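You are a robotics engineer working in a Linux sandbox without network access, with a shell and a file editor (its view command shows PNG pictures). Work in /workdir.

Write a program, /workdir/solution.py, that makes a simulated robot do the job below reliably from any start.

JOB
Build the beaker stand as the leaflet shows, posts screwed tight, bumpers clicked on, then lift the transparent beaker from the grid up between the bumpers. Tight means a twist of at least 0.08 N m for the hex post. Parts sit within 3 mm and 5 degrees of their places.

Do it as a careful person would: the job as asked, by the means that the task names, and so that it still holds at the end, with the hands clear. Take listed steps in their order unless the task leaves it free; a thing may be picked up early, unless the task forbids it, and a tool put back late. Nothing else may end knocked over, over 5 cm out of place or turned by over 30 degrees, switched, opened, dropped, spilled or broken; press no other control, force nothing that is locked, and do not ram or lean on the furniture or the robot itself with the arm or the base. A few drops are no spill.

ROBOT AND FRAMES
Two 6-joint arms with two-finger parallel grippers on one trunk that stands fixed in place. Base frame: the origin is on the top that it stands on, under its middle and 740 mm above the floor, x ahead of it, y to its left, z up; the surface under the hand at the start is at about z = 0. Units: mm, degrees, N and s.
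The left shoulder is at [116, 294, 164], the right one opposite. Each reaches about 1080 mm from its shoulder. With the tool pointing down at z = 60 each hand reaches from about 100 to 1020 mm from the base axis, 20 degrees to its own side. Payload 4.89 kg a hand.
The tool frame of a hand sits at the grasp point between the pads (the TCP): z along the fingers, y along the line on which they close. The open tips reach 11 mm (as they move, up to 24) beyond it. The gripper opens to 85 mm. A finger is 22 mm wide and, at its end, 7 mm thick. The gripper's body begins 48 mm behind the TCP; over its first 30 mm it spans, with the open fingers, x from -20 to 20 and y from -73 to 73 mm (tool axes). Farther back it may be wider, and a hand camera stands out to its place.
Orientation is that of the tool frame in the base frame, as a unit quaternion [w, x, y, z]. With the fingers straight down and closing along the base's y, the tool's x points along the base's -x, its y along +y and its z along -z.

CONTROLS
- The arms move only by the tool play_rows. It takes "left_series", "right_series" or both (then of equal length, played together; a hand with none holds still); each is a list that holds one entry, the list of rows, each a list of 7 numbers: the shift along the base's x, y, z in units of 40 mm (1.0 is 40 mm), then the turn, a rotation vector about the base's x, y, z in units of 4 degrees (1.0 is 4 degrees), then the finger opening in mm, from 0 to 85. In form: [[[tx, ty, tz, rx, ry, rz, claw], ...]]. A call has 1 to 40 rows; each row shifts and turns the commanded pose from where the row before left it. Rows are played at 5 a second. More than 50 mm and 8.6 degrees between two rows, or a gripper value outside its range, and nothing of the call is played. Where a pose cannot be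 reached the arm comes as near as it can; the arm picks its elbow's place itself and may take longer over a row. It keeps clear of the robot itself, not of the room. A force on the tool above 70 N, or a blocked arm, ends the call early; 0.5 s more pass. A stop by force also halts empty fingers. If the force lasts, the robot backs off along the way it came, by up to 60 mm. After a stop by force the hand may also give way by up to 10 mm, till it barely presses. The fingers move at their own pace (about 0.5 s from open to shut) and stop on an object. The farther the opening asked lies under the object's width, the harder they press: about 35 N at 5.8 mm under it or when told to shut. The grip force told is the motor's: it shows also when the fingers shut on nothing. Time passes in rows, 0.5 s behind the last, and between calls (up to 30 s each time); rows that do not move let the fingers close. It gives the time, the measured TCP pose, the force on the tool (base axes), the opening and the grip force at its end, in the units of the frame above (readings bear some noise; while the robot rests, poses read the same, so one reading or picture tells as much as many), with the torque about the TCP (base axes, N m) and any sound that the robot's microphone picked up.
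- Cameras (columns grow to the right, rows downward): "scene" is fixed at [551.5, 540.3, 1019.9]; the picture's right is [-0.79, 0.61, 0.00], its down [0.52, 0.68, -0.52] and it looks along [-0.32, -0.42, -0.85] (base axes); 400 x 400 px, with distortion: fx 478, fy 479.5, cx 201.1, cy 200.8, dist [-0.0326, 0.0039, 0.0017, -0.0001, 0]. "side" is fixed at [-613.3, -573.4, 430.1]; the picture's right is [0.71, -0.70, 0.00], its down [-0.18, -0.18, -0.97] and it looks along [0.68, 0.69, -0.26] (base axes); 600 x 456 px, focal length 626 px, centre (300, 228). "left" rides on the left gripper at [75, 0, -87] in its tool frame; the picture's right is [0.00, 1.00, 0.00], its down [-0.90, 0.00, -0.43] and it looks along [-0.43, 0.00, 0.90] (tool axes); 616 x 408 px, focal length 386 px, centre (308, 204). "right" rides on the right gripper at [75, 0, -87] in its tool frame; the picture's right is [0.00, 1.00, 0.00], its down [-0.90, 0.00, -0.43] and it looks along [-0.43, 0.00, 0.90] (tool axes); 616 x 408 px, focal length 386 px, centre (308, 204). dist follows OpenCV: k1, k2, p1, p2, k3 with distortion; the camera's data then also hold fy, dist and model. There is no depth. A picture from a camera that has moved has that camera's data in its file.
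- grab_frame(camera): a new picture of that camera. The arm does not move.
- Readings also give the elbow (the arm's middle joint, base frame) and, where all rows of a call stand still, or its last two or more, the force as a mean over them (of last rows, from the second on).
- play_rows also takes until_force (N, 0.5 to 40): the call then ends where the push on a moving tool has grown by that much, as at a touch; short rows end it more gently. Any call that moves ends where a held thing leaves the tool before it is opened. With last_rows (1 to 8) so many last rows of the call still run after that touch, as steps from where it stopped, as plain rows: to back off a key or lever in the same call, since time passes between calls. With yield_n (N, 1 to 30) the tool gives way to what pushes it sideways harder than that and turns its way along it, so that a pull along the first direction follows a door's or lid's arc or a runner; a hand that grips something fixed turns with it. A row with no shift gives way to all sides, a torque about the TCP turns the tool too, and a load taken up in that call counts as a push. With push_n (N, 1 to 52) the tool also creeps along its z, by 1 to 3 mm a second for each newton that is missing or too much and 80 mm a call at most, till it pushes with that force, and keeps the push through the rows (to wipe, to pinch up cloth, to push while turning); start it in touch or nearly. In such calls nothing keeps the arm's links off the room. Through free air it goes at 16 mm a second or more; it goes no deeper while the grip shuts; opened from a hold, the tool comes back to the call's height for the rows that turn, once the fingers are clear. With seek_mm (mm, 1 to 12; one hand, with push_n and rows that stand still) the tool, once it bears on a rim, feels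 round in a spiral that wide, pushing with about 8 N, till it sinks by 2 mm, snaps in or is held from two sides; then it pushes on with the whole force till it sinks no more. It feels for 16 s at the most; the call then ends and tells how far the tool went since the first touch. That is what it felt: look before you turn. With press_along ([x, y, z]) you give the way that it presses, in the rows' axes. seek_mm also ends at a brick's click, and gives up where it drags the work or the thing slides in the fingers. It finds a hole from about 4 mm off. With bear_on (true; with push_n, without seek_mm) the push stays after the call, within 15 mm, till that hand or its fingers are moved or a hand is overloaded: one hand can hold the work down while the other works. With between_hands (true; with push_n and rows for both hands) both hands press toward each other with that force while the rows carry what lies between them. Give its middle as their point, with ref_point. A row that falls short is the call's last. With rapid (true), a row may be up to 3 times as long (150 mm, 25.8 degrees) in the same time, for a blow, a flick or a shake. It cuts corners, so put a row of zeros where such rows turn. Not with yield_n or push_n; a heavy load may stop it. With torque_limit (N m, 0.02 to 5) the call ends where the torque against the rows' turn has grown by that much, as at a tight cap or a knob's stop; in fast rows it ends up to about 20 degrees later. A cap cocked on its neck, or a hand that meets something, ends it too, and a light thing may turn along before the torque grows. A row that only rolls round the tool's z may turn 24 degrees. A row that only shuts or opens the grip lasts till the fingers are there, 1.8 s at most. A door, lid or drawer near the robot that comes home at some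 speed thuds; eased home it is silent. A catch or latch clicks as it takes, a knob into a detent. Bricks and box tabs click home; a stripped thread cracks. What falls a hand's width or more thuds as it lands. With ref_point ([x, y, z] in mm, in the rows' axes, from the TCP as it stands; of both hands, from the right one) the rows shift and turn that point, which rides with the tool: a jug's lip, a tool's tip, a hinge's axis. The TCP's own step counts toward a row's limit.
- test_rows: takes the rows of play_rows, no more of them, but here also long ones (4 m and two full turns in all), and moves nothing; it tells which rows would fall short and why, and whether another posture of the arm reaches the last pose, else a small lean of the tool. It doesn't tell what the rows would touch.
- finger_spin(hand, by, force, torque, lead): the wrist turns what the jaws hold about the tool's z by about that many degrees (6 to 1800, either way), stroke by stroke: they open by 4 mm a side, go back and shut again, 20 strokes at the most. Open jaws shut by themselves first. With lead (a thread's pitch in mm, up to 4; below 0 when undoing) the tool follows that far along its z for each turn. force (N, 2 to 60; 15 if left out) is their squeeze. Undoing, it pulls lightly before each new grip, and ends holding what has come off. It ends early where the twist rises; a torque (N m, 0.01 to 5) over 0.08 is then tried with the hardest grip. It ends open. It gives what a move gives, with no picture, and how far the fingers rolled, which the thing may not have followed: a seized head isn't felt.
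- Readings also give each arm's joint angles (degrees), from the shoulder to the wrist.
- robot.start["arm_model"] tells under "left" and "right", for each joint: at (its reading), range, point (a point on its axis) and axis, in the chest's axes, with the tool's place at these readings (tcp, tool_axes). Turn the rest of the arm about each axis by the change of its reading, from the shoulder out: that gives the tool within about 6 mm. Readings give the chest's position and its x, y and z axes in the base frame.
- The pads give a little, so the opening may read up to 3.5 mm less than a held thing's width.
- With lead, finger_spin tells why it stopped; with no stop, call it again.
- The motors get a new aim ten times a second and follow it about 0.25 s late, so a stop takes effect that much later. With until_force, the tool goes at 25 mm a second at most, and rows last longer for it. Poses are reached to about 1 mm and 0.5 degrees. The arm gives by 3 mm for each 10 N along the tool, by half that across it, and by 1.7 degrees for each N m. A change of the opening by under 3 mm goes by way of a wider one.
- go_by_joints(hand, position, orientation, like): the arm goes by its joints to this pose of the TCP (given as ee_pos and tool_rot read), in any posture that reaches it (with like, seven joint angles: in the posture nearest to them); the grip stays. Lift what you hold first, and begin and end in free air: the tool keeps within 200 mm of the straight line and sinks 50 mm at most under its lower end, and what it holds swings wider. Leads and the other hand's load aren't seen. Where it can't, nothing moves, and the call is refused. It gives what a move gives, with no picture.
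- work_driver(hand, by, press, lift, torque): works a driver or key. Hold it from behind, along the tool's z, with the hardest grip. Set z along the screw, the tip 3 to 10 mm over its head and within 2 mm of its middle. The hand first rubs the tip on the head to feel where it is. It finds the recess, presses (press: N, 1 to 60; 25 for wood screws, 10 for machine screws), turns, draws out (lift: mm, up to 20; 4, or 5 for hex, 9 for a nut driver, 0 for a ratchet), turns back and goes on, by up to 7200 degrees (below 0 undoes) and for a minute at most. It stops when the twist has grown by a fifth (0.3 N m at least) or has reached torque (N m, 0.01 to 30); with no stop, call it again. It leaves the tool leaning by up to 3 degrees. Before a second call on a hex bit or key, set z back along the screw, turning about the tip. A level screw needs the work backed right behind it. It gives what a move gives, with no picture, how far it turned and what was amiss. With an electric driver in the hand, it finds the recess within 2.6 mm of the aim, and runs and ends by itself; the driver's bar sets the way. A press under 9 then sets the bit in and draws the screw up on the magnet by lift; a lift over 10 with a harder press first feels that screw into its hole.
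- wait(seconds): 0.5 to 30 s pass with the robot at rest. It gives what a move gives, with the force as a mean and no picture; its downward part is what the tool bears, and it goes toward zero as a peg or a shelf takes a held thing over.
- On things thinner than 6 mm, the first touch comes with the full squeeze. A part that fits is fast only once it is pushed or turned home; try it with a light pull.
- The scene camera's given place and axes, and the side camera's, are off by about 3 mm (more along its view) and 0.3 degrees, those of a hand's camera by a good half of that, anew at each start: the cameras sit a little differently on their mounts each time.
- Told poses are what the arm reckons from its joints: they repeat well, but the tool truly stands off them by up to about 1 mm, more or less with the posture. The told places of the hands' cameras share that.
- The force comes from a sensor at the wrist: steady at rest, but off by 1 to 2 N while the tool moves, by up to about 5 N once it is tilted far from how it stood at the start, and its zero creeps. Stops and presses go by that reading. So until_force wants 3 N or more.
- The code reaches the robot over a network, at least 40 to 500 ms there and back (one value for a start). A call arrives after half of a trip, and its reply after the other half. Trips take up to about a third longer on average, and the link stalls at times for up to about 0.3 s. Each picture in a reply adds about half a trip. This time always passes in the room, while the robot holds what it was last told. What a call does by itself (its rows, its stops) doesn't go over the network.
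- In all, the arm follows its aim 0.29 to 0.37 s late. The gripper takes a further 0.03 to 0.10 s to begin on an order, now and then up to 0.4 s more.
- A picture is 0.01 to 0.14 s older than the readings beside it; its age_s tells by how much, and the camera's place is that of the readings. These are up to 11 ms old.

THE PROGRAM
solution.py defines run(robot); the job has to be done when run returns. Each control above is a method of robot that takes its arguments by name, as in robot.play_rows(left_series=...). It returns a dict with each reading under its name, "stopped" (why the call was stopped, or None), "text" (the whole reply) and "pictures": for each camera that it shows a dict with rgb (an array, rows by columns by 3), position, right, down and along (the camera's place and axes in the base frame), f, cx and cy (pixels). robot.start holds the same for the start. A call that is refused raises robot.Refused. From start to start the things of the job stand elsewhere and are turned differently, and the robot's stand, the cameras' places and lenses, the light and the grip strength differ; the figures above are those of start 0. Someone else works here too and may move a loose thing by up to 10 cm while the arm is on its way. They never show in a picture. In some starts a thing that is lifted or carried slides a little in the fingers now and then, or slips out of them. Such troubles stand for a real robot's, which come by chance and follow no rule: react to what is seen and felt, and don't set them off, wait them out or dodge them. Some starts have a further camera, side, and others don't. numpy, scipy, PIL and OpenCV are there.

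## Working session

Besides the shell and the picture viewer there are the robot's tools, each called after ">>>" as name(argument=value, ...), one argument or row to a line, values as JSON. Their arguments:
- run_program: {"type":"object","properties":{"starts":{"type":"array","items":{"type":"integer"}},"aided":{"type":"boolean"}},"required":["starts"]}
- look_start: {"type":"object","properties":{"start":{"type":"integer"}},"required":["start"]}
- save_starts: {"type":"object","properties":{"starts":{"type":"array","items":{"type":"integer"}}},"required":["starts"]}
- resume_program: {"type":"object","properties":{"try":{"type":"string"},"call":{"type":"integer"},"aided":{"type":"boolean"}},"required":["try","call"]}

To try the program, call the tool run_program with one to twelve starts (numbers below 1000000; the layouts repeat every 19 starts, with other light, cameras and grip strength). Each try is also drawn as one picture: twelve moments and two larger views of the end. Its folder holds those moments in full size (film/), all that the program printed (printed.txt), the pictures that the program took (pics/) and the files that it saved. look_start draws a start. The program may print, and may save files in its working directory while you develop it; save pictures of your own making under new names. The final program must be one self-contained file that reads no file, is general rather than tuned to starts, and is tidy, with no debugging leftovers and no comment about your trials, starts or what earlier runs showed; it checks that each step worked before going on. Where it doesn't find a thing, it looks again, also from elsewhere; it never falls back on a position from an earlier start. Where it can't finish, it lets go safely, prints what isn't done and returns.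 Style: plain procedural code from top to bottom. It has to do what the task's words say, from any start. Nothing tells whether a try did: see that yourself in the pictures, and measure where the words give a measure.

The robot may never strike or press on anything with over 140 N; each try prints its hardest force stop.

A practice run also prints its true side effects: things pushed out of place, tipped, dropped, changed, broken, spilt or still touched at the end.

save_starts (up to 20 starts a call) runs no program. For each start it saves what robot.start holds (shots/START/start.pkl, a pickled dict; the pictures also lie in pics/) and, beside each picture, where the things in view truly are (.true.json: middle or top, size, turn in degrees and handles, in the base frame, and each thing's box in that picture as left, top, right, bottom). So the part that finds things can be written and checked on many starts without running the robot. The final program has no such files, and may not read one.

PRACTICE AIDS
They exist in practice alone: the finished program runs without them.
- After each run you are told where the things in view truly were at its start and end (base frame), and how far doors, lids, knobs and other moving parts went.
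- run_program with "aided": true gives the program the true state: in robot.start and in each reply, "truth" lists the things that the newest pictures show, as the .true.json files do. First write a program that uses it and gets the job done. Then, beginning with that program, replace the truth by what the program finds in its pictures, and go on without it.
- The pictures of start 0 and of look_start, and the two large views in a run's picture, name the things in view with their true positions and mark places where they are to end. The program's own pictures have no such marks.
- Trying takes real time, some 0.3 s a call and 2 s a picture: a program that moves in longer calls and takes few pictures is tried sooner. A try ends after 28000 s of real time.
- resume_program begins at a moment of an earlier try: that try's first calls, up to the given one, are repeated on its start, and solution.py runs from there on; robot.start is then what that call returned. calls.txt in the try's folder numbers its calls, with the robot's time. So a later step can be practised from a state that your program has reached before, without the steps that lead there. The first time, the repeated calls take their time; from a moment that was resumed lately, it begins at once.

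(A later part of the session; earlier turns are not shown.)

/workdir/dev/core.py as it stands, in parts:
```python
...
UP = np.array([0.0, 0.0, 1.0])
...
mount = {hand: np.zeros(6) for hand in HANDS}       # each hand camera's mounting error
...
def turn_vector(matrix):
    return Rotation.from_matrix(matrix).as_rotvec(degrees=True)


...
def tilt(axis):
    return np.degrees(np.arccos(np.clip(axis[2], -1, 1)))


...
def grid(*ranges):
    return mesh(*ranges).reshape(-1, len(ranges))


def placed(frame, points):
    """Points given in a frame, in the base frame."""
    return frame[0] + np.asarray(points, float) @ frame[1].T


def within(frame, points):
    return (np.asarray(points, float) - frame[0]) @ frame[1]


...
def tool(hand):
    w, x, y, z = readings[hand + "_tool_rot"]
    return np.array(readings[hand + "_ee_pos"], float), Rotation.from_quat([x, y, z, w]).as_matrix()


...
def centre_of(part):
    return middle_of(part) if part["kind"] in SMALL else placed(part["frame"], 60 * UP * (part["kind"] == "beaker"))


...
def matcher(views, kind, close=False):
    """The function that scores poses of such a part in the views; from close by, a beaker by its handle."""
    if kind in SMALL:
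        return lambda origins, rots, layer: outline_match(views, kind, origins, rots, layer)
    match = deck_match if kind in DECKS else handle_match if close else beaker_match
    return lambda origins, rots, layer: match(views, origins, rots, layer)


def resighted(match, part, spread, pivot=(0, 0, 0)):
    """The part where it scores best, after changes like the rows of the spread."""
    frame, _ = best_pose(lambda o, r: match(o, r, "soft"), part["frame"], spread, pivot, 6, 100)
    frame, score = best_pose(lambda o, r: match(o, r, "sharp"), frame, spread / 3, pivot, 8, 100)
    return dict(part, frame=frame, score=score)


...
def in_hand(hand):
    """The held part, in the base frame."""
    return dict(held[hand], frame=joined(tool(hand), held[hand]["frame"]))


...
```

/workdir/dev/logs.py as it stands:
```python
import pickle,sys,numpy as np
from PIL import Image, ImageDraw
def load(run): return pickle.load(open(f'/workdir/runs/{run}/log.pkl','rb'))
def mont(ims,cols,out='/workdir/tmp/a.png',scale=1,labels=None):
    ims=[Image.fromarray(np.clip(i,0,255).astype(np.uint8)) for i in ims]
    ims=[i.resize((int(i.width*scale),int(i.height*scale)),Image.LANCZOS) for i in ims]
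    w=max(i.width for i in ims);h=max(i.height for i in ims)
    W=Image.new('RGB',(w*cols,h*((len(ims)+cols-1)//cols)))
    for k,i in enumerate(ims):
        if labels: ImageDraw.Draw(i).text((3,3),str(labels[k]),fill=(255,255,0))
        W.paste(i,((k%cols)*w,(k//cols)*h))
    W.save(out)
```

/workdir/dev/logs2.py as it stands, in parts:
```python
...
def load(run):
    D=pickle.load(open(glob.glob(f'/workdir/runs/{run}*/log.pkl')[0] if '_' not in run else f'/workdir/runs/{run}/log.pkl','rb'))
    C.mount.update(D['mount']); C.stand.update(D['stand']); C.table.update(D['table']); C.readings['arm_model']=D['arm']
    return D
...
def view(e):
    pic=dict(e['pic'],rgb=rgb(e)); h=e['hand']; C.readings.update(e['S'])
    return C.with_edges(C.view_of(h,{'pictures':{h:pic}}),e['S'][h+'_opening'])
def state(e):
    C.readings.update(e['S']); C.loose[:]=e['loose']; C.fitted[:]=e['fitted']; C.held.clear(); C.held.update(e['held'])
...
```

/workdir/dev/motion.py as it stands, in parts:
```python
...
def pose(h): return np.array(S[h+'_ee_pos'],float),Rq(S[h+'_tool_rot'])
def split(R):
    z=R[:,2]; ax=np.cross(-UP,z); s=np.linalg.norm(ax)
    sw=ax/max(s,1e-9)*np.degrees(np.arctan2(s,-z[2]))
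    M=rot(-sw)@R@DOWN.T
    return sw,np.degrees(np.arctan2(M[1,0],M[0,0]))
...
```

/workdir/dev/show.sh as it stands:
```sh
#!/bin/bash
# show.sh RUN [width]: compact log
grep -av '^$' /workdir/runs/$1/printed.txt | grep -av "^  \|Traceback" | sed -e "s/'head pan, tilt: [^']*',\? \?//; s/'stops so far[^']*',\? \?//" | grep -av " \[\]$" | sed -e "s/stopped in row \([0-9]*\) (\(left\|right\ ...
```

```bash
cd /workdir && dev/show.sh 029_start33 230 | grep -av "test" | grep -a -B6 -A10 "did not shut" | cut -c1-230; echo; dev/show.sh 029_start47 200 | grep -av "resighted" | sed -n '/^\[433\]/,/^\[700\]/p' | head -60 | cut -c1-200
```

```text
[285]   resighted verify hex post [316.3 -50.9  49.7] t0 y-31 s0.38 moved [-0.2  0.  -0.5]
[285]   resighted verify hex post [316.7  51.   50.1] t0 y-29 s0.37 moved [-0.1  0.3 -0. ]
[285]   resighted verify hex post [418.6  50.6  50.2] t0 y95 s0.41 moved [0.2 0.3 0. ]
[285] FETCH t738 plain deck [252.3 343.7  13.2] t7 y10 s0.43
[301] stock cpu106 plain deck [251.5 343.7  12.9] t7 y10 s0.43; spacer [223.3 230.5  34.1] t0 y0 s0.46
[305]   resighted grasp plain deck [251.4 344.3  12.9] t7 y10 s0.46 moved [-0.1  0.6  0. ]
Trying again: the fingers did not shut on the plain deck
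[308]   recover
[309] FETCH t774 plain deck [251.5 343.7  12.9] t7 y10 s0.43
[325] stock cpu111 plain deck [210.1 399.8   3.7] t0 y8 s0.50; spacer [223.2 230.6  34. ] t0 y0 s0.44
[339] stock cpu112 plain deck [210.5 399.6   3.9] t0 y-172 s0.54
[343]   resighted grasp plain deck [210.3 399.8   3.9] t0 y-172 s0.54 moved [-0.1  0.2  0. ]
[345]   hold left [280.9 391.   30.6] lean [20.1  3.4] yaw -81 plain deck [  8.6 -68.2  32.1] ax [0.342, -0.005, -0.94] w2.8
[346]   seat [0. 0.]
[352]   resighted check_hold plain deck [369.7   0.4 122.4] t1 y179 s0.13 moved [ 1.5  1.3 -4. ]
[352]   resighted check_hold plain deck [368.5  -5.1 111.9] t19 y179 s0.49 moved [0.2 0.4 2.2]
[352]   resighted check_hold plain deck [368.5  -5.  112.8] t20 y179 s0.52 moved [0.2 0.5 0.1]

[433] INJECTED DROP spacer row 7
[433]    ['hover_over'] r [101.3, -82.3, 189.4] F [0.0, 0.7, -0.4] o 0.0 ['heard: thud']
Trying again: the spacer slipped out of the fingers
[433]   recover
[446] stock cpu134 bumper [ 154.5 -184.8   11.7] t0 y0 s0.56; bumper [ 135.1 -109.8   11.6] t0 y0 s0.56; bumper [  99.3 -220.    11.2] t0 y0 s0.56; spacer [ 70.1 -84.8   9.5] t90 y-149 s0.36
[446] FETCH t1090 spacer [ 70.1 -84.8   9.5] t90 y-149 s0.36
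[458] stock cpu138 bumper [ 135.1 -109.7   11.2] t0 y0 s0.53; spacer [ 70.2 -84.9   9.4] t90 y27 s0.42
[464]   hold right [ 90.4 -76.9  30.7] lean [10.1  6.9] yaw 34 spacer [-13.4  -0.   21.6] ax [1.0, -0.0, 0.005] w17.8
[465]   hand_over
[472]   inhand spacer [393.1  31.9 199. ] t45 y108 s0.00 slid [ 0.2 -0.9  1.3] truth-c [-0.1  0.1  1. ] yaw 121.0 tilt 45
[476]   hold left [392.2  44.1 213.2] lean [-45.   -0.7] yaw -92 spacer [ 0.3  0.  54.9] ax [0.003, -0.0, -1.0] w17.8
[480]   seat [ 50.8 -50.8]
[485]   inhand spacer [ 319.6 -151.1  158.8] t0 y135 s0.00 slid [ 0.  0. -1.] truth-c [-0.6  1.1  1.2] yaw 145.0 tilt 0
[487]    ['lower'] l [318.9, -151.5, 128.9] F [0.0, 0.5, -0.2] o 17.8 ['r32 touch']
[487]   seated left [ 318.9 -151.5  128.9] lean [ 0. -0.] yaw -60 off [ 0.1 -0.3 -0.2] False nudge [0.4 0.1 0. ]
[489] FETCH t1173 spacer [410.9  96.1  33.9] t0 y0 s0.45
[501] stock cpu143 spacer [410.8  95.7  33.7] t0 y0 s0.46; spacer [454.1 184.4  34.2] t0 y0 s0.45
[507]   hold left [411.1  96.   38.6] lean [-0.1  0. ] yaw -30 spacer [ 0.1 -0.  39.4] ax [-0.001, 0.0, -1.0] w17.8
[508]   seat [50.8 50.8]
[511]    ['hover_over'] l [319.0, -48.9, 187.5] F [0.4, 0.7, -1.4] o 0.0 ['heard: thud']
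Trying again: the spacer slipped out of the fingers
[511]   recover
[512]    ['recover'] l [318.8, -49.0, 187.7] F [0.1, 0.5, -0.9] o 0.0 ['r1 the held thing left the tool; the comman']
[524] stock cpu147 bumper [ 135.1 -109.7   11.2] t0 y0 s0.53; spacer [336.5 -20.4  46.7] t0 y0 s0.33
[524] FETCH t1227 spacer [336.5 -20.4  46.7] t0 y0 s0.33
[536] stock cpu150 spacer [336.7 -19.9  46.8] t0 y0 s0.36
[542]   hold left [336.5 -11.4  53.2] lean [-11.9  -0.2] yaw -90 spacer [ 0.   0.  41.8] ax [-0.205, -0.0, -0.979] w17.5
[543]   seat [50.8 50.8]
[548]   inhand spacer [318.5 -49.5 158.5] t0 y45 s0.00 slid [-0. -0.  0.] truth-c [ 0.5 -0.5  0.5] yaw -165.0 tilt 0
[550]    ['lower'] l [312.6, -43.4, 116.1] F [0.2, 1.2, -0.6] o 17.5 ['r31 touch']
[550]   seated left [312.6 -43.4 116.1] lean [-8.4 -8.3] yaw -45 off [-0.1 -0.1  0. ] False nudge [0.4 0.1 0. ]
[552] FETCH t1282 spacer [454.1 184.4  34.2] t0 y0 s0.45
[564] stock cpu155 spacer [371.6 224.3  34.2] t0 y0 s0.52; spacer [454.1 185.   34.1] t0 y0 s0.42
[570]   hold left [454.3 185.1  39. ] lean [ 0.3 -0. ] yaw -15 spacer [ 0.1 -0.  39.4] ax [0.001, -0.0, -1.0] w17.8
[571]   seat [-50.8 -50.8]
[574]    ['hover_over'] l [451.0, 180.7, 237.1] F [-0.2, -0.4, -0.6] o 0.0 ['r8 the held thing left the tool; the comman']
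Trying again: the spacer slipped out of the fingers
[574]   recover
[587] stock cpu157 spacer [371.3 224.1  33.5] t0 y0 s0.48; spacer [443.9 212.1   8. ] t91 y-68 s0.36
[587] FETCH t1338 spacer [371.3 224.1  33.5] t0 y0 s0.48
[599] stock cpu160 spacer [371.4 224.   33.8] t0 y0 s0.45; spacer [444.  212.1   8. ] t90 y-68 s0.39
[605]   hold left [371.6 224.1  38.3] lean [-0.1  0. ] yaw -15 spacer [ 0.2  0.  39. ] ax [-0.0, 0.0, -1.0] w17.5
[606]   seat [-50.8 -50.8]
[611]   inhand spacer [ 217.3 -150.7  158.7] t0 y-30 s0.00 slid [0. 0. 0.] truth-c [-0.3 -0.3  0.3] yaw 103.0 tilt 0
[613]    ['lower'] l [216.9, -151.2, 123.6] F [0.4, 0.7, -2.4] o 17.5 ['r21 touch']
[614]   inhand spacer [ 216.8 -151.1  119.1] t0 y-30 s0.00 slid [0. 0. 0.] truth-c [0.2 0.1 0.9] yaw 103.0 tilt 0
[615]   seated left [ 216.8 -151.1  114.5] lean [-0.1 -0.2] yaw -46 off [-0.2 -0.2  0.3] False nudge [0.4 0.1 0. ]
[618] FETCH t1390 spacer [444.  212.1   8. ] t90 y-68 s0.39
[630] stock cpu163 spacer [444.1 212.4   8.2] t90 y-69 s0.40
[636]   hold left [452.1 192.1  27. ] lean [-0.   0.2] yaw 111 spacer [12.7  0.  18.5] ax [-1.0, 0.0, 0.008] w17.8
[637]   hand_over
[644]   inhand spacer [392.3 -28.4 202.3] t44 y-90 s0.00 slid [ 0.3 -0.7 -0.1] truth-c [ 0.7 -0.6 -0.3] yaw -58.0 tilt 45
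[648]   hold right [392.9 -39.1 216.3] lean [44.6  0.8] yaw 90 spacer [ 0.3 -0.  55.6] ax [-0.005, 0.0, -1.0] w17.8
[652]   seat [-50.8  50.8]
[657]   inhand spacer [216.7 -49.3 157.6] t0 y-135 s0.00 slid [0. 0. 1.] truth-c [-2.7 -1.7  4.4] yaw -103.0 tilt 1
[659]    ['lower'] r [218.9, -48.2, 137.3] F [1.7, 1.6, -0.2] o 17.5 ['r26 touch']
[660]   inhand spacer [218.8 -48.1 115.2] t0 y-135 s0.00 slid [0. 0. 0.] truth-c [-2.8 -1.9  4.8] yaw -103.0 tilt 1
[661]   seated right [219.1 -48.5 128.4] lean [ 0.7 -0.3] yaw 45 off [ 1.4  1.1 -3.9] False nudge [0.  0.3 0. ]
[663]   verify
[677] FETCH t1504 pinned deck [ 341.4 -453.2   14. ] t9 y-1 s0.47
```

```bash
cd /workdir && cat > tmp/d.py <<'E'
import re,glob,numpy as np
n=0
for f in sorted(glob.glob('runs/0[12]*/printed.txt')):
    if int(f[5:8])<19: continue
    for l in open(f,errors='ignore'):
        m=re.match(r'\[(\d+)\]\s+inhand (hex post|spacer|bumper) \[(.*?)\] t(\d+) .*slid \[(.*?)\] truth-c \[(.*?)\] yaw \S+ tilt (\d+)',l)
        if m and int(m[4])<20:
            n+=1
            s=np.array(m[5].split(),float); d=np.array(m[6].split(),float)
            if int(m[7])>=2 or np.abs(d).max()>3 or abs(s[2])>4: print(f[5:16],m[1],m[2],'est tilt',m[4],'slid',s,'err',d,'tilt',m[7])
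print(n)
E
python tmp/d.py; python dev/logs2.py 029_start36 136 156 hex | cut -c1-200
```

```text
019_start1/ 177 hex post est tilt 0 slid [-0.  0. -7.] err [ 0.1 -0.1  4. ] tilt 3
019_start1/ 208 hex post est tilt 0 slid [-0.  0. -0.] err [ 3.5 -2.3 12.5] tilt 12
019_start1/ 235 hex post est tilt 1 slid [ 0.  0. -0.] err [ 20.1 -34.9  -9.9] tilt 85
019_start1/ 238 hex post est tilt 0 slid [-0.1 -0.  14. ] err [ -0.5   1.2 -31.8] tilt 0
019_start1/ 245 hex post est tilt 0 slid [-0.1  0.  36. ] err [ 0.2  0.9 -8. ] tilt 0
019_start1/ 248 hex post est tilt 0 slid [-0.  0. 10.] err [ 1.2 -0.7 -1.8] tilt 0
019_start9/ 205 hex post est tilt 0 slid [ 0. -0. -0.] err [-18.5 -31.7  -1.7] tilt 71
019_start9/ 236 hex post est tilt 0 slid [0. 0. 3.] err [ 0.8 -0.3  4.6] tilt 3
019_start9/ 267 hex post est tilt 0 slid [-0.  0. -3.] err [ 0.2 -1.1 -1.3] tilt 3
019_start9/ 298 hex post est tilt 0 slid [  0.   0. -13.] err [ 0.6 -1.7 -3.3] tilt 6
019_start9/ 329 hex post est tilt 0 slid [ 0. -0. -4.] err [ 1.  -0.1 -2.4] tilt 3
019_start9/ 435 hex post est tilt 0 slid [0. 0. 0.] err [39.2  0.5 -4.3] tilt 77
019_start9/ 506 hex post est tilt 0 slid [  0.  -0. -15.] err [ 0.3 -0.6  0.6] tilt 3
019_start9/ 537 hex post est tilt 0 slid [ 0.  0. -3.] err [ 0.2 -0.8 -1.7] tilt 2
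019_start9/ 607 hex post est tilt 0 slid [0. 0. 0.] err [ 7.9 -0.2 12.3] tilt 17
019_start9/ 638 hex post est tilt 0 slid [ 0. -0. -5.] err [ 0.8  0.1 -2.6] tilt 3
019_start9/ 669 hex post est tilt 0 slid [0. 0. 0.] err [ 1.6 -0.  11.9] tilt 6
019_start9/ 700 hex post est tilt 0 slid [0. 0. 0.] err [ 0.4 -0.3 13.4] tilt 4
019_start9/ 762 hex post est tilt 0 slid [-0. -0. -2.] err [ 1.2 -0.5  0.1] tilt 3
019_start9/ 793 hex post est tilt 0 slid [ 0. -0.  0.] err [ 1.4 -0.3 10.4] tilt 5
019_start9/ 824 hex post est tilt 0 slid [ 0. -0.  0.] err [ 2.2 -0.1  5.9] tilt 6
023_start1/ 283 hex post est tilt 1 slid [-0.2 -0.1 23. ] err [ 0.3 -1.  -1.2] tilt 2
023_start3/ 527 bumper est tilt 0 slid [-0.  0.  0.] err [ 0.5  0.4 49.9] tilt 5
023_start8/ 237 hex post est tilt 0 slid [ 0.  0. -5.] err [ 0.3  0.7 -5.5] tilt 0
023_start8/ 240 hex post est tilt 0 slid [-0.  0.  6.] err [-0.4 -0.1  0.7] tilt 0
025_start17 240 hex post est tilt 0 slid [-0. -0.  1.] err [-0.   0.3  3.1] tilt 0
025_start17 537 bumper est tilt 0 slid [1.7 0.  7.8] err [ 0.6 -0.3  9.5] tilt 0
025_start17 545 bumper est tilt 0 slid [-1.7 -0.  -7.8] err [0.1 0.3 0.7] tilt 0
025_start25 457 spacer est tilt 0 slid [-0.  0.  1.] err [-0.9 -1.   3.7] tilt 0
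026_start20 283 hex post est tilt 0 slid [ 0.  -0.1 15. ] err [-0.5 -1.1  1.1] tilt 0
026_start34 144 hex post est tilt 0 slid [-0.  0. 18.] err [-0.2  0.6  1.9] tilt 0
026_start34 626 bumper est tilt 0 slid [-0.  0. -1.] err [-1.3 -1.   1.2] tilt 3
026_start37 203 hex post est tilt 0 slid [ 0. -0. 27.] err [-0.5  0.9  1.9] tilt 2
027_start27 354 spacer est tilt 0 slid [ 0. -0. 15.] err [-0.2 -0.5  0.5] tilt 0
027_start27 793 bumper est tilt 0 slid [-0.  0.  2.] err [0.2 0.2 0.8] tilt 2
027_start28 203 hex post est tilt 0 slid [-0.2 -0.2 37. ] err [-1.8  1.7  2.9] tilt 3
027_start28 206 hex post est tilt 0 slid [-0. -0. -1.] err [-1.5  2.3  2. ] tilt 2
027_start28 1313 bumper est tilt 0 slid [-0.  0.  0.] err [-2.3 -0.6  3.3] tilt 1
027_start28 1316 bumper est tilt 0 slid [ 0.1  0.  11. ] err [-2.6  0.1 13.8] tilt 1
028_start40 404 spacer est tilt 0 slid [-0.1  0.  25. ] err [-0.5 -0.5  0.6] tilt 0
029_start33 175 hex post est tilt 0 slid [-1.  -0.   4.9] err [ 0.7 -0.2  1. ] tilt 0
029_start36 144 hex post est tilt 0 slid [ 0.  0. -0.] err [  2.3  -3.3 -15.5] tilt 8
029_start36 147 hex post est tilt 0 slid [ 0.  0. -0.] err [  2.6  -3.4 -15. ] tilt 9
029_start36 155 hex post est tilt 0 slid [ 0.1 -0.  31. ] err [ 2.9 -3.1 16. ] tilt 8
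029_start47 657 spacer est tilt 0 slid [0. 0. 1.] err [-2.7 -1.7  4.4] tilt 1
029_start47 660 spacer est tilt 0 slid [0. 0. 0.] err [-2.8 -1.9  4.8] tilt 1
029_start59 172 hex post est tilt 0 slid [ 0.1  0.1 19. ] err [-2.8  2.9 -0.3] tilt 6
029_start59 175 hex post est tilt 0 slid [-0.  0.  8.] err [-2.3  3.5  7.7] tilt 5
029_start59 352 spacer est tilt 0 slid [0. 0. 2.] err [-2.2 -0.9  0.3] tilt 2
589
136 [([285.0, 145.0, 44.0], -90.0, 0), ([340.0, 145.0, 44.0], -90.0, 0), ([395.0, 145.0, 44.0], -90.0, 0), ([450.0, 145.0, 44.0], -90.0, 0)]
144 [([420.0, -54.0, 81.0], -150.0, 8), ([340.0, 145.0, 44.0], -90.0, 0), ([395.0, 145.0, 44.0], -90.0, 0), ([450.0, 145.0, 44.0], -90.0, 0)]
147 [([420.0, -54.0, 63.0], -150.0, 9), ([340.0, 145.0, 44.0], -90.0, 0), ([395.0, 145.0, 44.0], -90.0, 0), ([450.0, 145.0, 44.0], -90.0, 0)]
155 [([421.0, -54.0, 82.0], -150.0, 8), ([340.0, 145.0, 44.0], -90.0, 0), ([395.0, 145.0, 44.0], -90.0, 0), ([450.0, 145.0, 44.0], -90.0, 0)]
```

View /workdir/tmp/a.png

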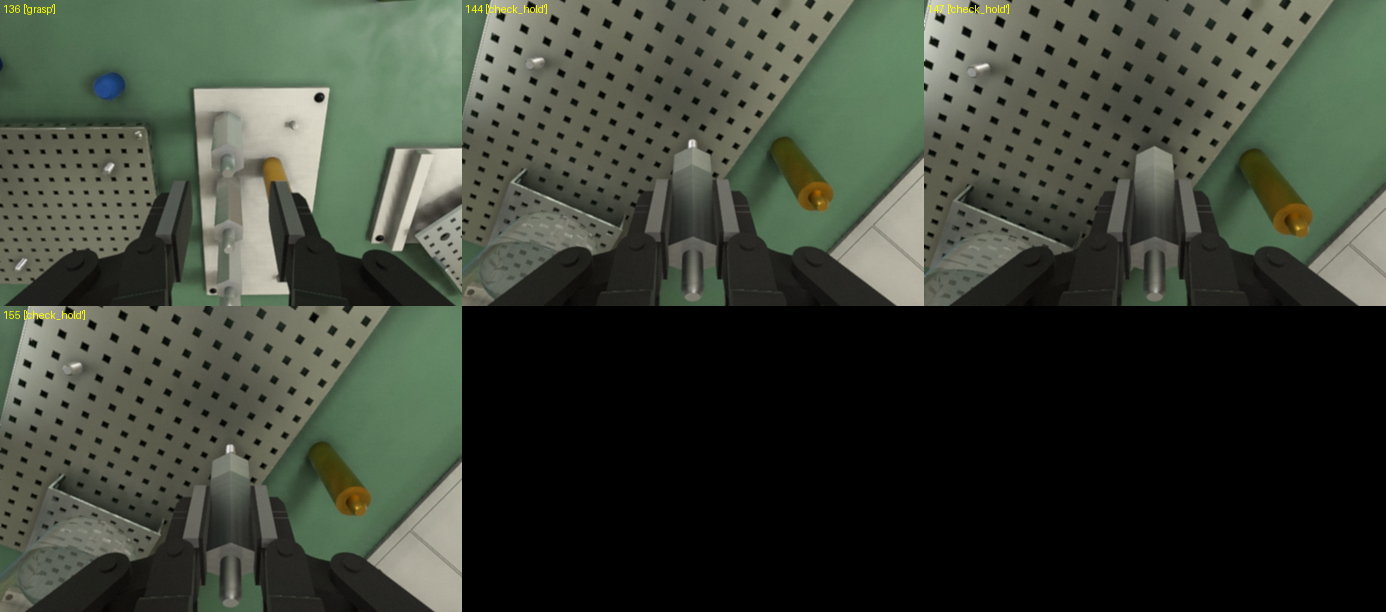

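```bash
cd /workdir && cat dev/evalhold.py | head -40; cat > tmp/mkhold.py <<'E'
import sys; sys.path.insert(0,'/workdir/dev')
from logs2 import *
N={'hex post':'hex post','spacer':'brass spacer','bumper':'guide bumper'}
out=[]
for f in sorted(glob.glob('/workdir/runs/02[3-9]*/log.pkl')):
    run=f.split('/')[3]
    try: D=pickle.load(open(f,'rb'))
    except Exception: continue
    for e in D['log']:
        h=e['hand']
        if e['stack'][-1:]==['check_hold'] and 'hand_over' not in e['stack'] and h in e['held'] and e['held'][h]['kind'] in N and not e['held'][h]['fallen'] and e['truth']:
            e=dict(e,run=run,mount=D['mount'],truth=[t for t in e['truth'] if t['name']==N[e['held'][h]['kind']]],loose=[],fitted=[])
            out.append(e)
pickle.dump(out,open('/workdir/tmp/holds.pkl','wb')); print(len(out))
E
python tmp/mkhold.py; ls -la tmp/holds.pkl
```

```text
import sys; sys.path.insert(0,'/workdir/dev')
from logs2 import *
import time
N={'hex post':'hex post','spacer':'brass spacer','bumper':'guide bumper','plain deck':'plain deck','pinned deck':'pinned deck','beaker':'small transparent beaker'}
OFF={'hex post':1.0,'spacer':0.8,'bumper':0.5,'plain deck':5.8,'pinned deck':6,'beaker':-19}
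rs=C.resighted; F=[]
def rs2(*a): r=rs(*a); F.append(r); return r
C.resighted=rs2
for run in sys.argv[1:]:
    D=load(run)
    for e in D['log']:
        if e['stack'][-1:]!=['check_hold']: continue
        v=view(e); state(e); h=e['hand']; C.held[h]=dict(C.held[h]); C.held[h].setdefault('sideways',False)
        C.look=lambda r,h:v
        p0=C.in_hand(h); k=p0['kind']
        if len(sys.argv)>1 and k in C.SMALL and e['call']%2: C.held[h]['frame']=C.joined(C.inverse(C.tool(h)),C.raised(p0['frame'],12.4))
        if k=='beaker': C.held[h]['frame']=(np.array([65.5,0,54.5]),C.inverse(C.tool(h))[1]@C.yawed(C.heading(C.tool(h)[1][:,0]))); p0=C.in_hand(h)
        F.clear(); t0=time.time(); C.check_hold(None,h); p=C.in_hand(h)
        c=C.centre_of(p); own=[t for t in e['truth'] if t['name']==N[k]]
        t=min(own,key=lambda t:np.linalg.norm(np.array(t['centre'])-c)); tc=np.array(t['centre'])-OFF[k]*C.UP
        if k=='beaker': tc+=18*C.yawed(t['yaw'])[:,0]
        print(run[2:3]+run[9:],e['call'],k[:6],'err',c-tc,'tilt %.1f/%d'%(C.tilt(p['frame'][1][:,2]),t['tilt']),'was',C.centre_of(p0)-tc,' '.join('%.2f'%f['score'] for f in F),'%.1fs'%(time.time()-t0))
520
-rw-r--r-- 1 agent agent 60188882 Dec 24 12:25 tmp/holds.pkl
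```

```bash
cd /workdir && cat > tmp/evalh2.py <<'E'
import sys; sys.path.insert(0,'/workdir/dev')
from logs2 import *
from core import *
import time
E=pickle.load(open('/workdir/tmp/holds.pkl','rb'))
OFF={'hex post':1.0,'spacer':0.8,'bumper':0.5}
def scan(match,part,pose,aheads,angles,n):
    origin,rot=part['frame']
    pads, closing = placed(pose, 15 * UP), pose[1][:, 1]
    aside, ahead, rise, angle = grid((-0.5, 0, 0.5), aheads, np.arange(-40, 16, 1.0), angles).T
    turns = Rotation.from_rotvec(angle[:, None] * closing, degrees=True).as_matrix()
    origins = pads + turns @ (origin - pads) + rise[:, None] * UP + ahead[:, None] * np.cross(closing, UP)
    rots = turns @ rot
    scores = sum(match(origins + aside[:, None] * closing, rots, layer) for layer in ("soft", "sharp")) / 2
    scores -= np.abs(rise) / 2000 + np.abs(angle) / 300
    G=[]
    for _ in range(n):
        k = np.argmax(scores)
        G.append(dict(part, frame=(origins[k], rots[k]), score=scores[k]))
        scores[(np.abs(rise - rise[k]) < 3) & (np.abs(angle - angle[k]) < 5)] = -1
    return G
R=[]
for i,e in enumerate(E):
    if i%2!=int(sys.argv[1]): continue
    C.mount.update(e['mount']); v=view(e); state(e); h=e['hand']
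    part=in_hand(h); pose=tool(h); k=part['kind']; match=matcher([v],k); pads=placed(pose,15*UP)
    g0=scan(match,part,pose,(0,),(0,),1)[0]
    G=scan(match,part,pose,(-4.5,-3,-1.5,0,1.5,3,4.5),range(-14,15,2),4)
    spread = np.kron(np.eye(2), pose[1].T) * np.array([0.8, 0.4, 0.8, 0.5, 0.8, 0.6])[:, None]
    G=[resighted(match,g,spread,within(g['frame'],pads)) for g in G]
    g1=max(G,key=lambda g:g['score']-np.linalg.norm(turn_vector(g['frame'][1]@part['frame'][1].T))/300)
    s0s=match(g0['frame'][0][None],g0['frame'][1][None],'sharp')[0]
    t=min(e['truth'],key=lambda t:np.linalg.norm(np.array(t['centre'])-centre_of(part))); tc=np.array(t['centre'])-OFF[k]*UP
    R.append((e['run'],e['call'],k,g0['score'],s0s,g1['score'],(centre_of(g0)-tc)@pose[1],(centre_of(g1)-tc)@pose[1],tilt(g1['frame'][1][:,2]),t['tilt'],(centre_of(part)-tc)@pose[1]))
pickle.dump(R,open('/workdir/tmp/h%s.pkl'%sys.argv[1],'wb'))
E
time (python tmp/evalh2.py 0 & python tmp/evalh2.py 1; wait); cat > tmp/evalh3.py <<'E'
import pickle,numpy as np
np.set_printoptions(precision=1,suppress=True)
R=pickle.load(open('tmp/h0.pkl','rb'))+pickle.load(open('tmp/h1.pkl','rb'))
for k in ('hex post','spacer','bumper'):
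    r=[x for x in R if x[2]==k]
    print(k,len(r),'s0',np.percentile([x[3] for x in r],[1,5,25,50,90]).round(2).tolist(),'gain',np.percentile([x[5]-x[3] for x in r],[5,50,90,95,99]).round(2).tolist(),'tilt err',np.percentile([abs(x[8]-x[9]) for x in r],[50,90,99]),'err0',np.percentile([np.abs(x[6]) for x in r],90,axis=0),'err1',np.percentile([np.abs(x[7]) for x in r],90,axis=0))
    for x in sorted(r,key=lambda x:x[3]-x[5])[:14]: print('  ',x[0],x[1],'s0 %.2f %.2f s1 %.2f'%x[3:6],'e0',x[6],'e1',x[7],'tilt %.1f/%d'%x[8:10],'was',x[10])
E
python tmp/evalh3.py
```

```text
hex post 179 s0 [0.1, 0.12, 0.17, 0.2, 0.28] gain [0.07, 0.17, 0.23, 0.26, 0.31] tilt err [1.  5.5 9.4] err0 [1.4 0.7 1.8] err1 [3.5 0.9 4.5]
   023_start0 175 s0 0.17 0.11 s1 0.50 e0 [ 0.5  0.7 -0.7] e1 [ 0.6  0.  -0.2] tilt 0.5/0 was [0.5 0.7 0.3]
   025_start17 240 s0 0.13 0.07 s1 0.44 e0 [-0.3 -0.1  2.1] e1 [-0.4  0.6  3. ] tilt 1.6/0 was [-0.3 -0.1  1.1]
   023_start8 237 s0 0.13 0.15 s1 0.44 e0 [-0.5 -0.6 -6.5] e1 [-2.1  0.6  2.3] tilt 1.7/0 was [-0.5 -0.6 -1.5]
   029_start36 147 s0 0.09 0.11 s1 0.40 e0 [ 4.2 -0.5  5. ] e1 [ 0.6 -0.8 -0.2] tilt 8.9/9 was [  4.3  -0.5 -16. ]
   025_start16 265 s0 0.15 0.10 s1 0.45 e0 [ 0.3  0.  -0.3] e1 [-0.7  0.7  1.7] tilt 0.9/0 was [ 0.3  0.  -0.3]
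   029_start36 155 s0 0.10 0.06 s1 0.38 e0 [ 4.1 -0.9 15. ] e1 [ 0.8 -1.3 -0.1] tilt 8.2/8 was [  4.   -0.9 -16. ]
   023_start7 175 s0 0.17 0.18 s1 0.45 e0 [-0.3  0.5 -1. ] e1 [-4.5  0.2 -1.1] tilt 7.9/0 was [-0.3  0.5 -1. ]
   023_start3 172 s0 0.09 0.02 s1 0.36 e0 [-0.7 -0.4 -0.2] e1 [ 1.6 -1.3 -2.8] tilt 0.7/0 was [-0.7 -0.4 -0.2]
   023_start5 236 s0 0.13 0.16 s1 0.40 e0 [-0.6  0.2  1.4] e1 [-5.7 -0.1  7.2] tilt 3.6/0 was [-0.6  0.2 -0.6]
   027_start44 238 s0 0.18 0.08 s1 0.44 e0 [ 0.4  0.4 -0.8] e1 [-1.  -0.2  1.4] tilt 1.2/0 was [0.4 0.4 0.2]
   029_start33 236 s0 0.17 0.10 s1 0.42 e0 [ 0.7 -0.5 -1.5] e1 [-3.5 -0.7 -1.6] tilt 8.1/0 was [ 0.7 -0.5  0.5]
   026_start30 147 s0 0.19 0.06 s1 0.44 e0 [ 0.2  0.  -0.2] e1 [-2.2 -0.8  2.8] tilt 1.0/0 was [ 0.2  0.  -0.2]
   029_start41 323 s0 0.19 0.17 s1 0.44 e0 [ 0.5  0.2 -0.1] e1 [-2.  -0.1  3.6] tilt 1.9/0 was [ 0.5  0.2 -1.1]
   027_start24 293 s0 0.14 0.09 s1 0.39 e0 [-0.   0.2 -2.6] e1 [-2.4 -0.1  1.1] tilt 1.4/0 was [-0.   0.2 -0.6]
spacer 183 s0 [0.19, 0.21, 0.25, 0.28, 0.37] gain [-0.0, 0.05, 0.1, 0.12, 0.15] tilt err [0.5 1.2 3.3] err0 [1.3 0.7 1.7] err1 [2.2 0.9 2.4]
   029_start59 352 s0 0.26 0.17 s1 0.47 e0 [-2.2  0.9 -0.5] e1 [-2.4 -0.1  0.3] tilt 2.0/2 was [-2.2  0.9 -2.5]
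   029_start31 413 s0 0.26 0.10 s1 0.44 e0 [-0.5 -0.5 -0.3] e1 [-0.6 -1.3 -0.4] tilt 0.5/0 was [-0.5 -0.5 -0.3]
   026_start34 376 s0 0.22 0.16 s1 0.36 e0 [-0.4  0.3  0.4] e1 [-7.1  0.4  6.6] tilt 8.3/0 was [-0.4  0.3  0.4]
   029_start31 441 s0 0.29 0.25 s1 0.43 e0 [-0.6  0.1 -1. ] e1 [-1.5  0.1 -0.5] tilt 0.5/0 was [-0.6  0.1 -1. ]
   026_start30 475 s0 0.17 0.09 s1 0.31 e0 [ 0.  -0.5 -1.1] e1 [-2.8 -0.4  2. ] tilt 0.7/0 was [-0.4 -0.5  0.8]
   025_start9 347 s0 0.31 0.22 s1 0.44 e0 [-1.2  0.2 -1.6] e1 [-2.8 -0.2  0.4] tilt 0.6/0 was [-1.   0.2 -0.6]
   029_start31 469 s0 0.30 0.24 s1 0.44 e0 [-0.9  0.4 -1.9] e1 [-1.9  0.4 -0.5] tilt 0.3/0 was [-0.9  0.4 -0.9]
   029_start33 484 s0 0.23 0.15 s1 0.36 e0 [-0.  -0.9 -0.1] e1 [-0.3 -1.2  0.7] tilt 0.2/0 was [-0.  -0.9  0.9]
   029_start41 409 s0 0.18 0.11 s1 0.31 e0 [ 2.1  0.1 -3.3] e1 [-1.6 -0.4  1.7] tilt 0.2/0 was [ 1.7  0.1 -2.4]
   026_start32 426 s0 0.20 0.08 s1 0.32 e0 [-1.2  0.4  1.4] e1 [-5.4 -0.2  8.4] tilt 5.6/0 was [-1.2  0.4  1.4]
   026_start34 319 s0 0.22 0.10 s1 0.33 e0 [-0.9 -0.2  0.2] e1 [-0.7  0.2  0.6] tilt 0.1/0 was [-0.9 -0.2  0.2]
   026_start21 350 s0 0.21 0.16 s1 0.32 e0 [ 0.9  0.2 -1.9] e1 [-0.4  0.4  0.1] tilt 0.6/0 was [0.9 0.2 0.1]
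   029_start42 381 s0 0.21 0.18 s1 0.32 e0 [ 0.8 -0.1  0.5] e1 [-1.3 -0.4  2.8] tilt 1.4/0 was [ 0.8 -0.1  0.5]
   029_start59 589 s0 0.20 0.13 s1 0.31 e0 [-1.5 -0.9  1.4] e1 [-1.  -1.5  0.4] tilt 0.7/0 was [-1.5 -0.9  0.4]
bumper 158 s0 [0.17, 0.19, 0.24, 0.27, 0.32] gain [0.03, 0.09, 0.13, 0.15, 0.17] tilt err [2.1 3.3 5.2] err0 [1.1 0.7 1.6] err1 [2.7 0.9 3.5]
   023_start8 553 s0 0.20 0.12 s1 0.42 e0 [-0.2  0.1 -0.2] e1 [-1.1  1.1  1.7] tilt 2.5/1 was [0.  0.1 0.7]
   023_start8 523 s0 0.22 0.13 s1 0.41 e0 [-0.5  0.2 -0.8] e1 [-0.8 -0.5  0.6] tilt 1.8/0 was [-0.5  0.2 -0.8]
   025_start29 589 s0 0.25 0.21 s1 0.40 e0 [ 0.2  0.1 -0.2] e1 [-1.2  0.1  2.2] tilt 2.7/0 was [ 0.2  0.1 -0.2]
   027_start27 793 s0 0.27 0.25 s1 0.42 e0 [ 0.2 -0.2  0.3] e1 [-0.7 -0.2  1.4] tilt 3.1/2 was [ 0.2 -0.3 -1.7]
   027_start24 848 s0 0.24 0.16 s1 0.39 e0 [-0.1  0.3 -1.3] e1 [-2.  -0.3  1.6] tilt 2.9/1 was [-0.1  0.3  0.7]
   026_start34 654 s0 0.27 0.16 s1 0.42 e0 [ 0.2 -0.3 -1.4] e1 [-2.3 -1.   2.5] tilt 2.6/0 was [ 0.2 -0.3 -0.4]
   023_start8 643 s0 0.28 0.18 s1 0.43 e0 [ 0.  -0.4 -1.4] e1 [-2.8 -1.   3. ] tilt 2.8/0 was [-0.  -0.4  1.6]
   027_start38 643 s0 0.25 0.21 s1 0.39 e0 [ 0.7 -0.5 -1.1] e1 [-0.6 -1.   1.2] tilt 2.3/1 was [ 0.7 -0.5 -0.1]
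   026_start34 626 s0 0.20 0.17 s1 0.35 e0 [-1.7  0.2  0.7] e1 [-2.5 -0.4  2.4] tilt 5.1/3 was [-1.7  0.2  1.7]
   029_start59 770 s0 0.24 0.08 s1 0.38 e0 [ 0.7 -0.  -0.7] e1 [-0.2 -0.7  0.7] tilt 2.9/1 was [ 0.7 -0.  -0.7]
   029_start36 899 s0 0.23 0.11 s1 0.38 e0 [ 0.8 -0.8  0.4] e1 [-2.1  0.1  4.1] tilt 2.2/1 was [ 0.8 -0.8 -0.6]
   027_start22 881 s0 0.27 0.26 s1 0.42 e0 [ 0.5 -0.1 -1.1] e1 [-1.3 -0.2  1. ] tilt 2.6/0 was [ 0.5 -0.1 -2.1]
   027_start22 911 s0 0.26 0.22 s1 0.39 e0 [-0.1  0.1  0.3] e1 [-2.8 -0.1  3.7] tilt 3.3/0 was [-0.1  0.1  0.3]
   029_start57 766 s0 0.28 0.24 s1 0.42 e0 [ 0.5 -0.5 -0.6] e1 [-0.9 -0.9  1.7] tilt 2.0/1 was [ 0.5 -0.5  0.4]
real	2m14.623s
user	3m49.929s
sys	0m22.614s
```

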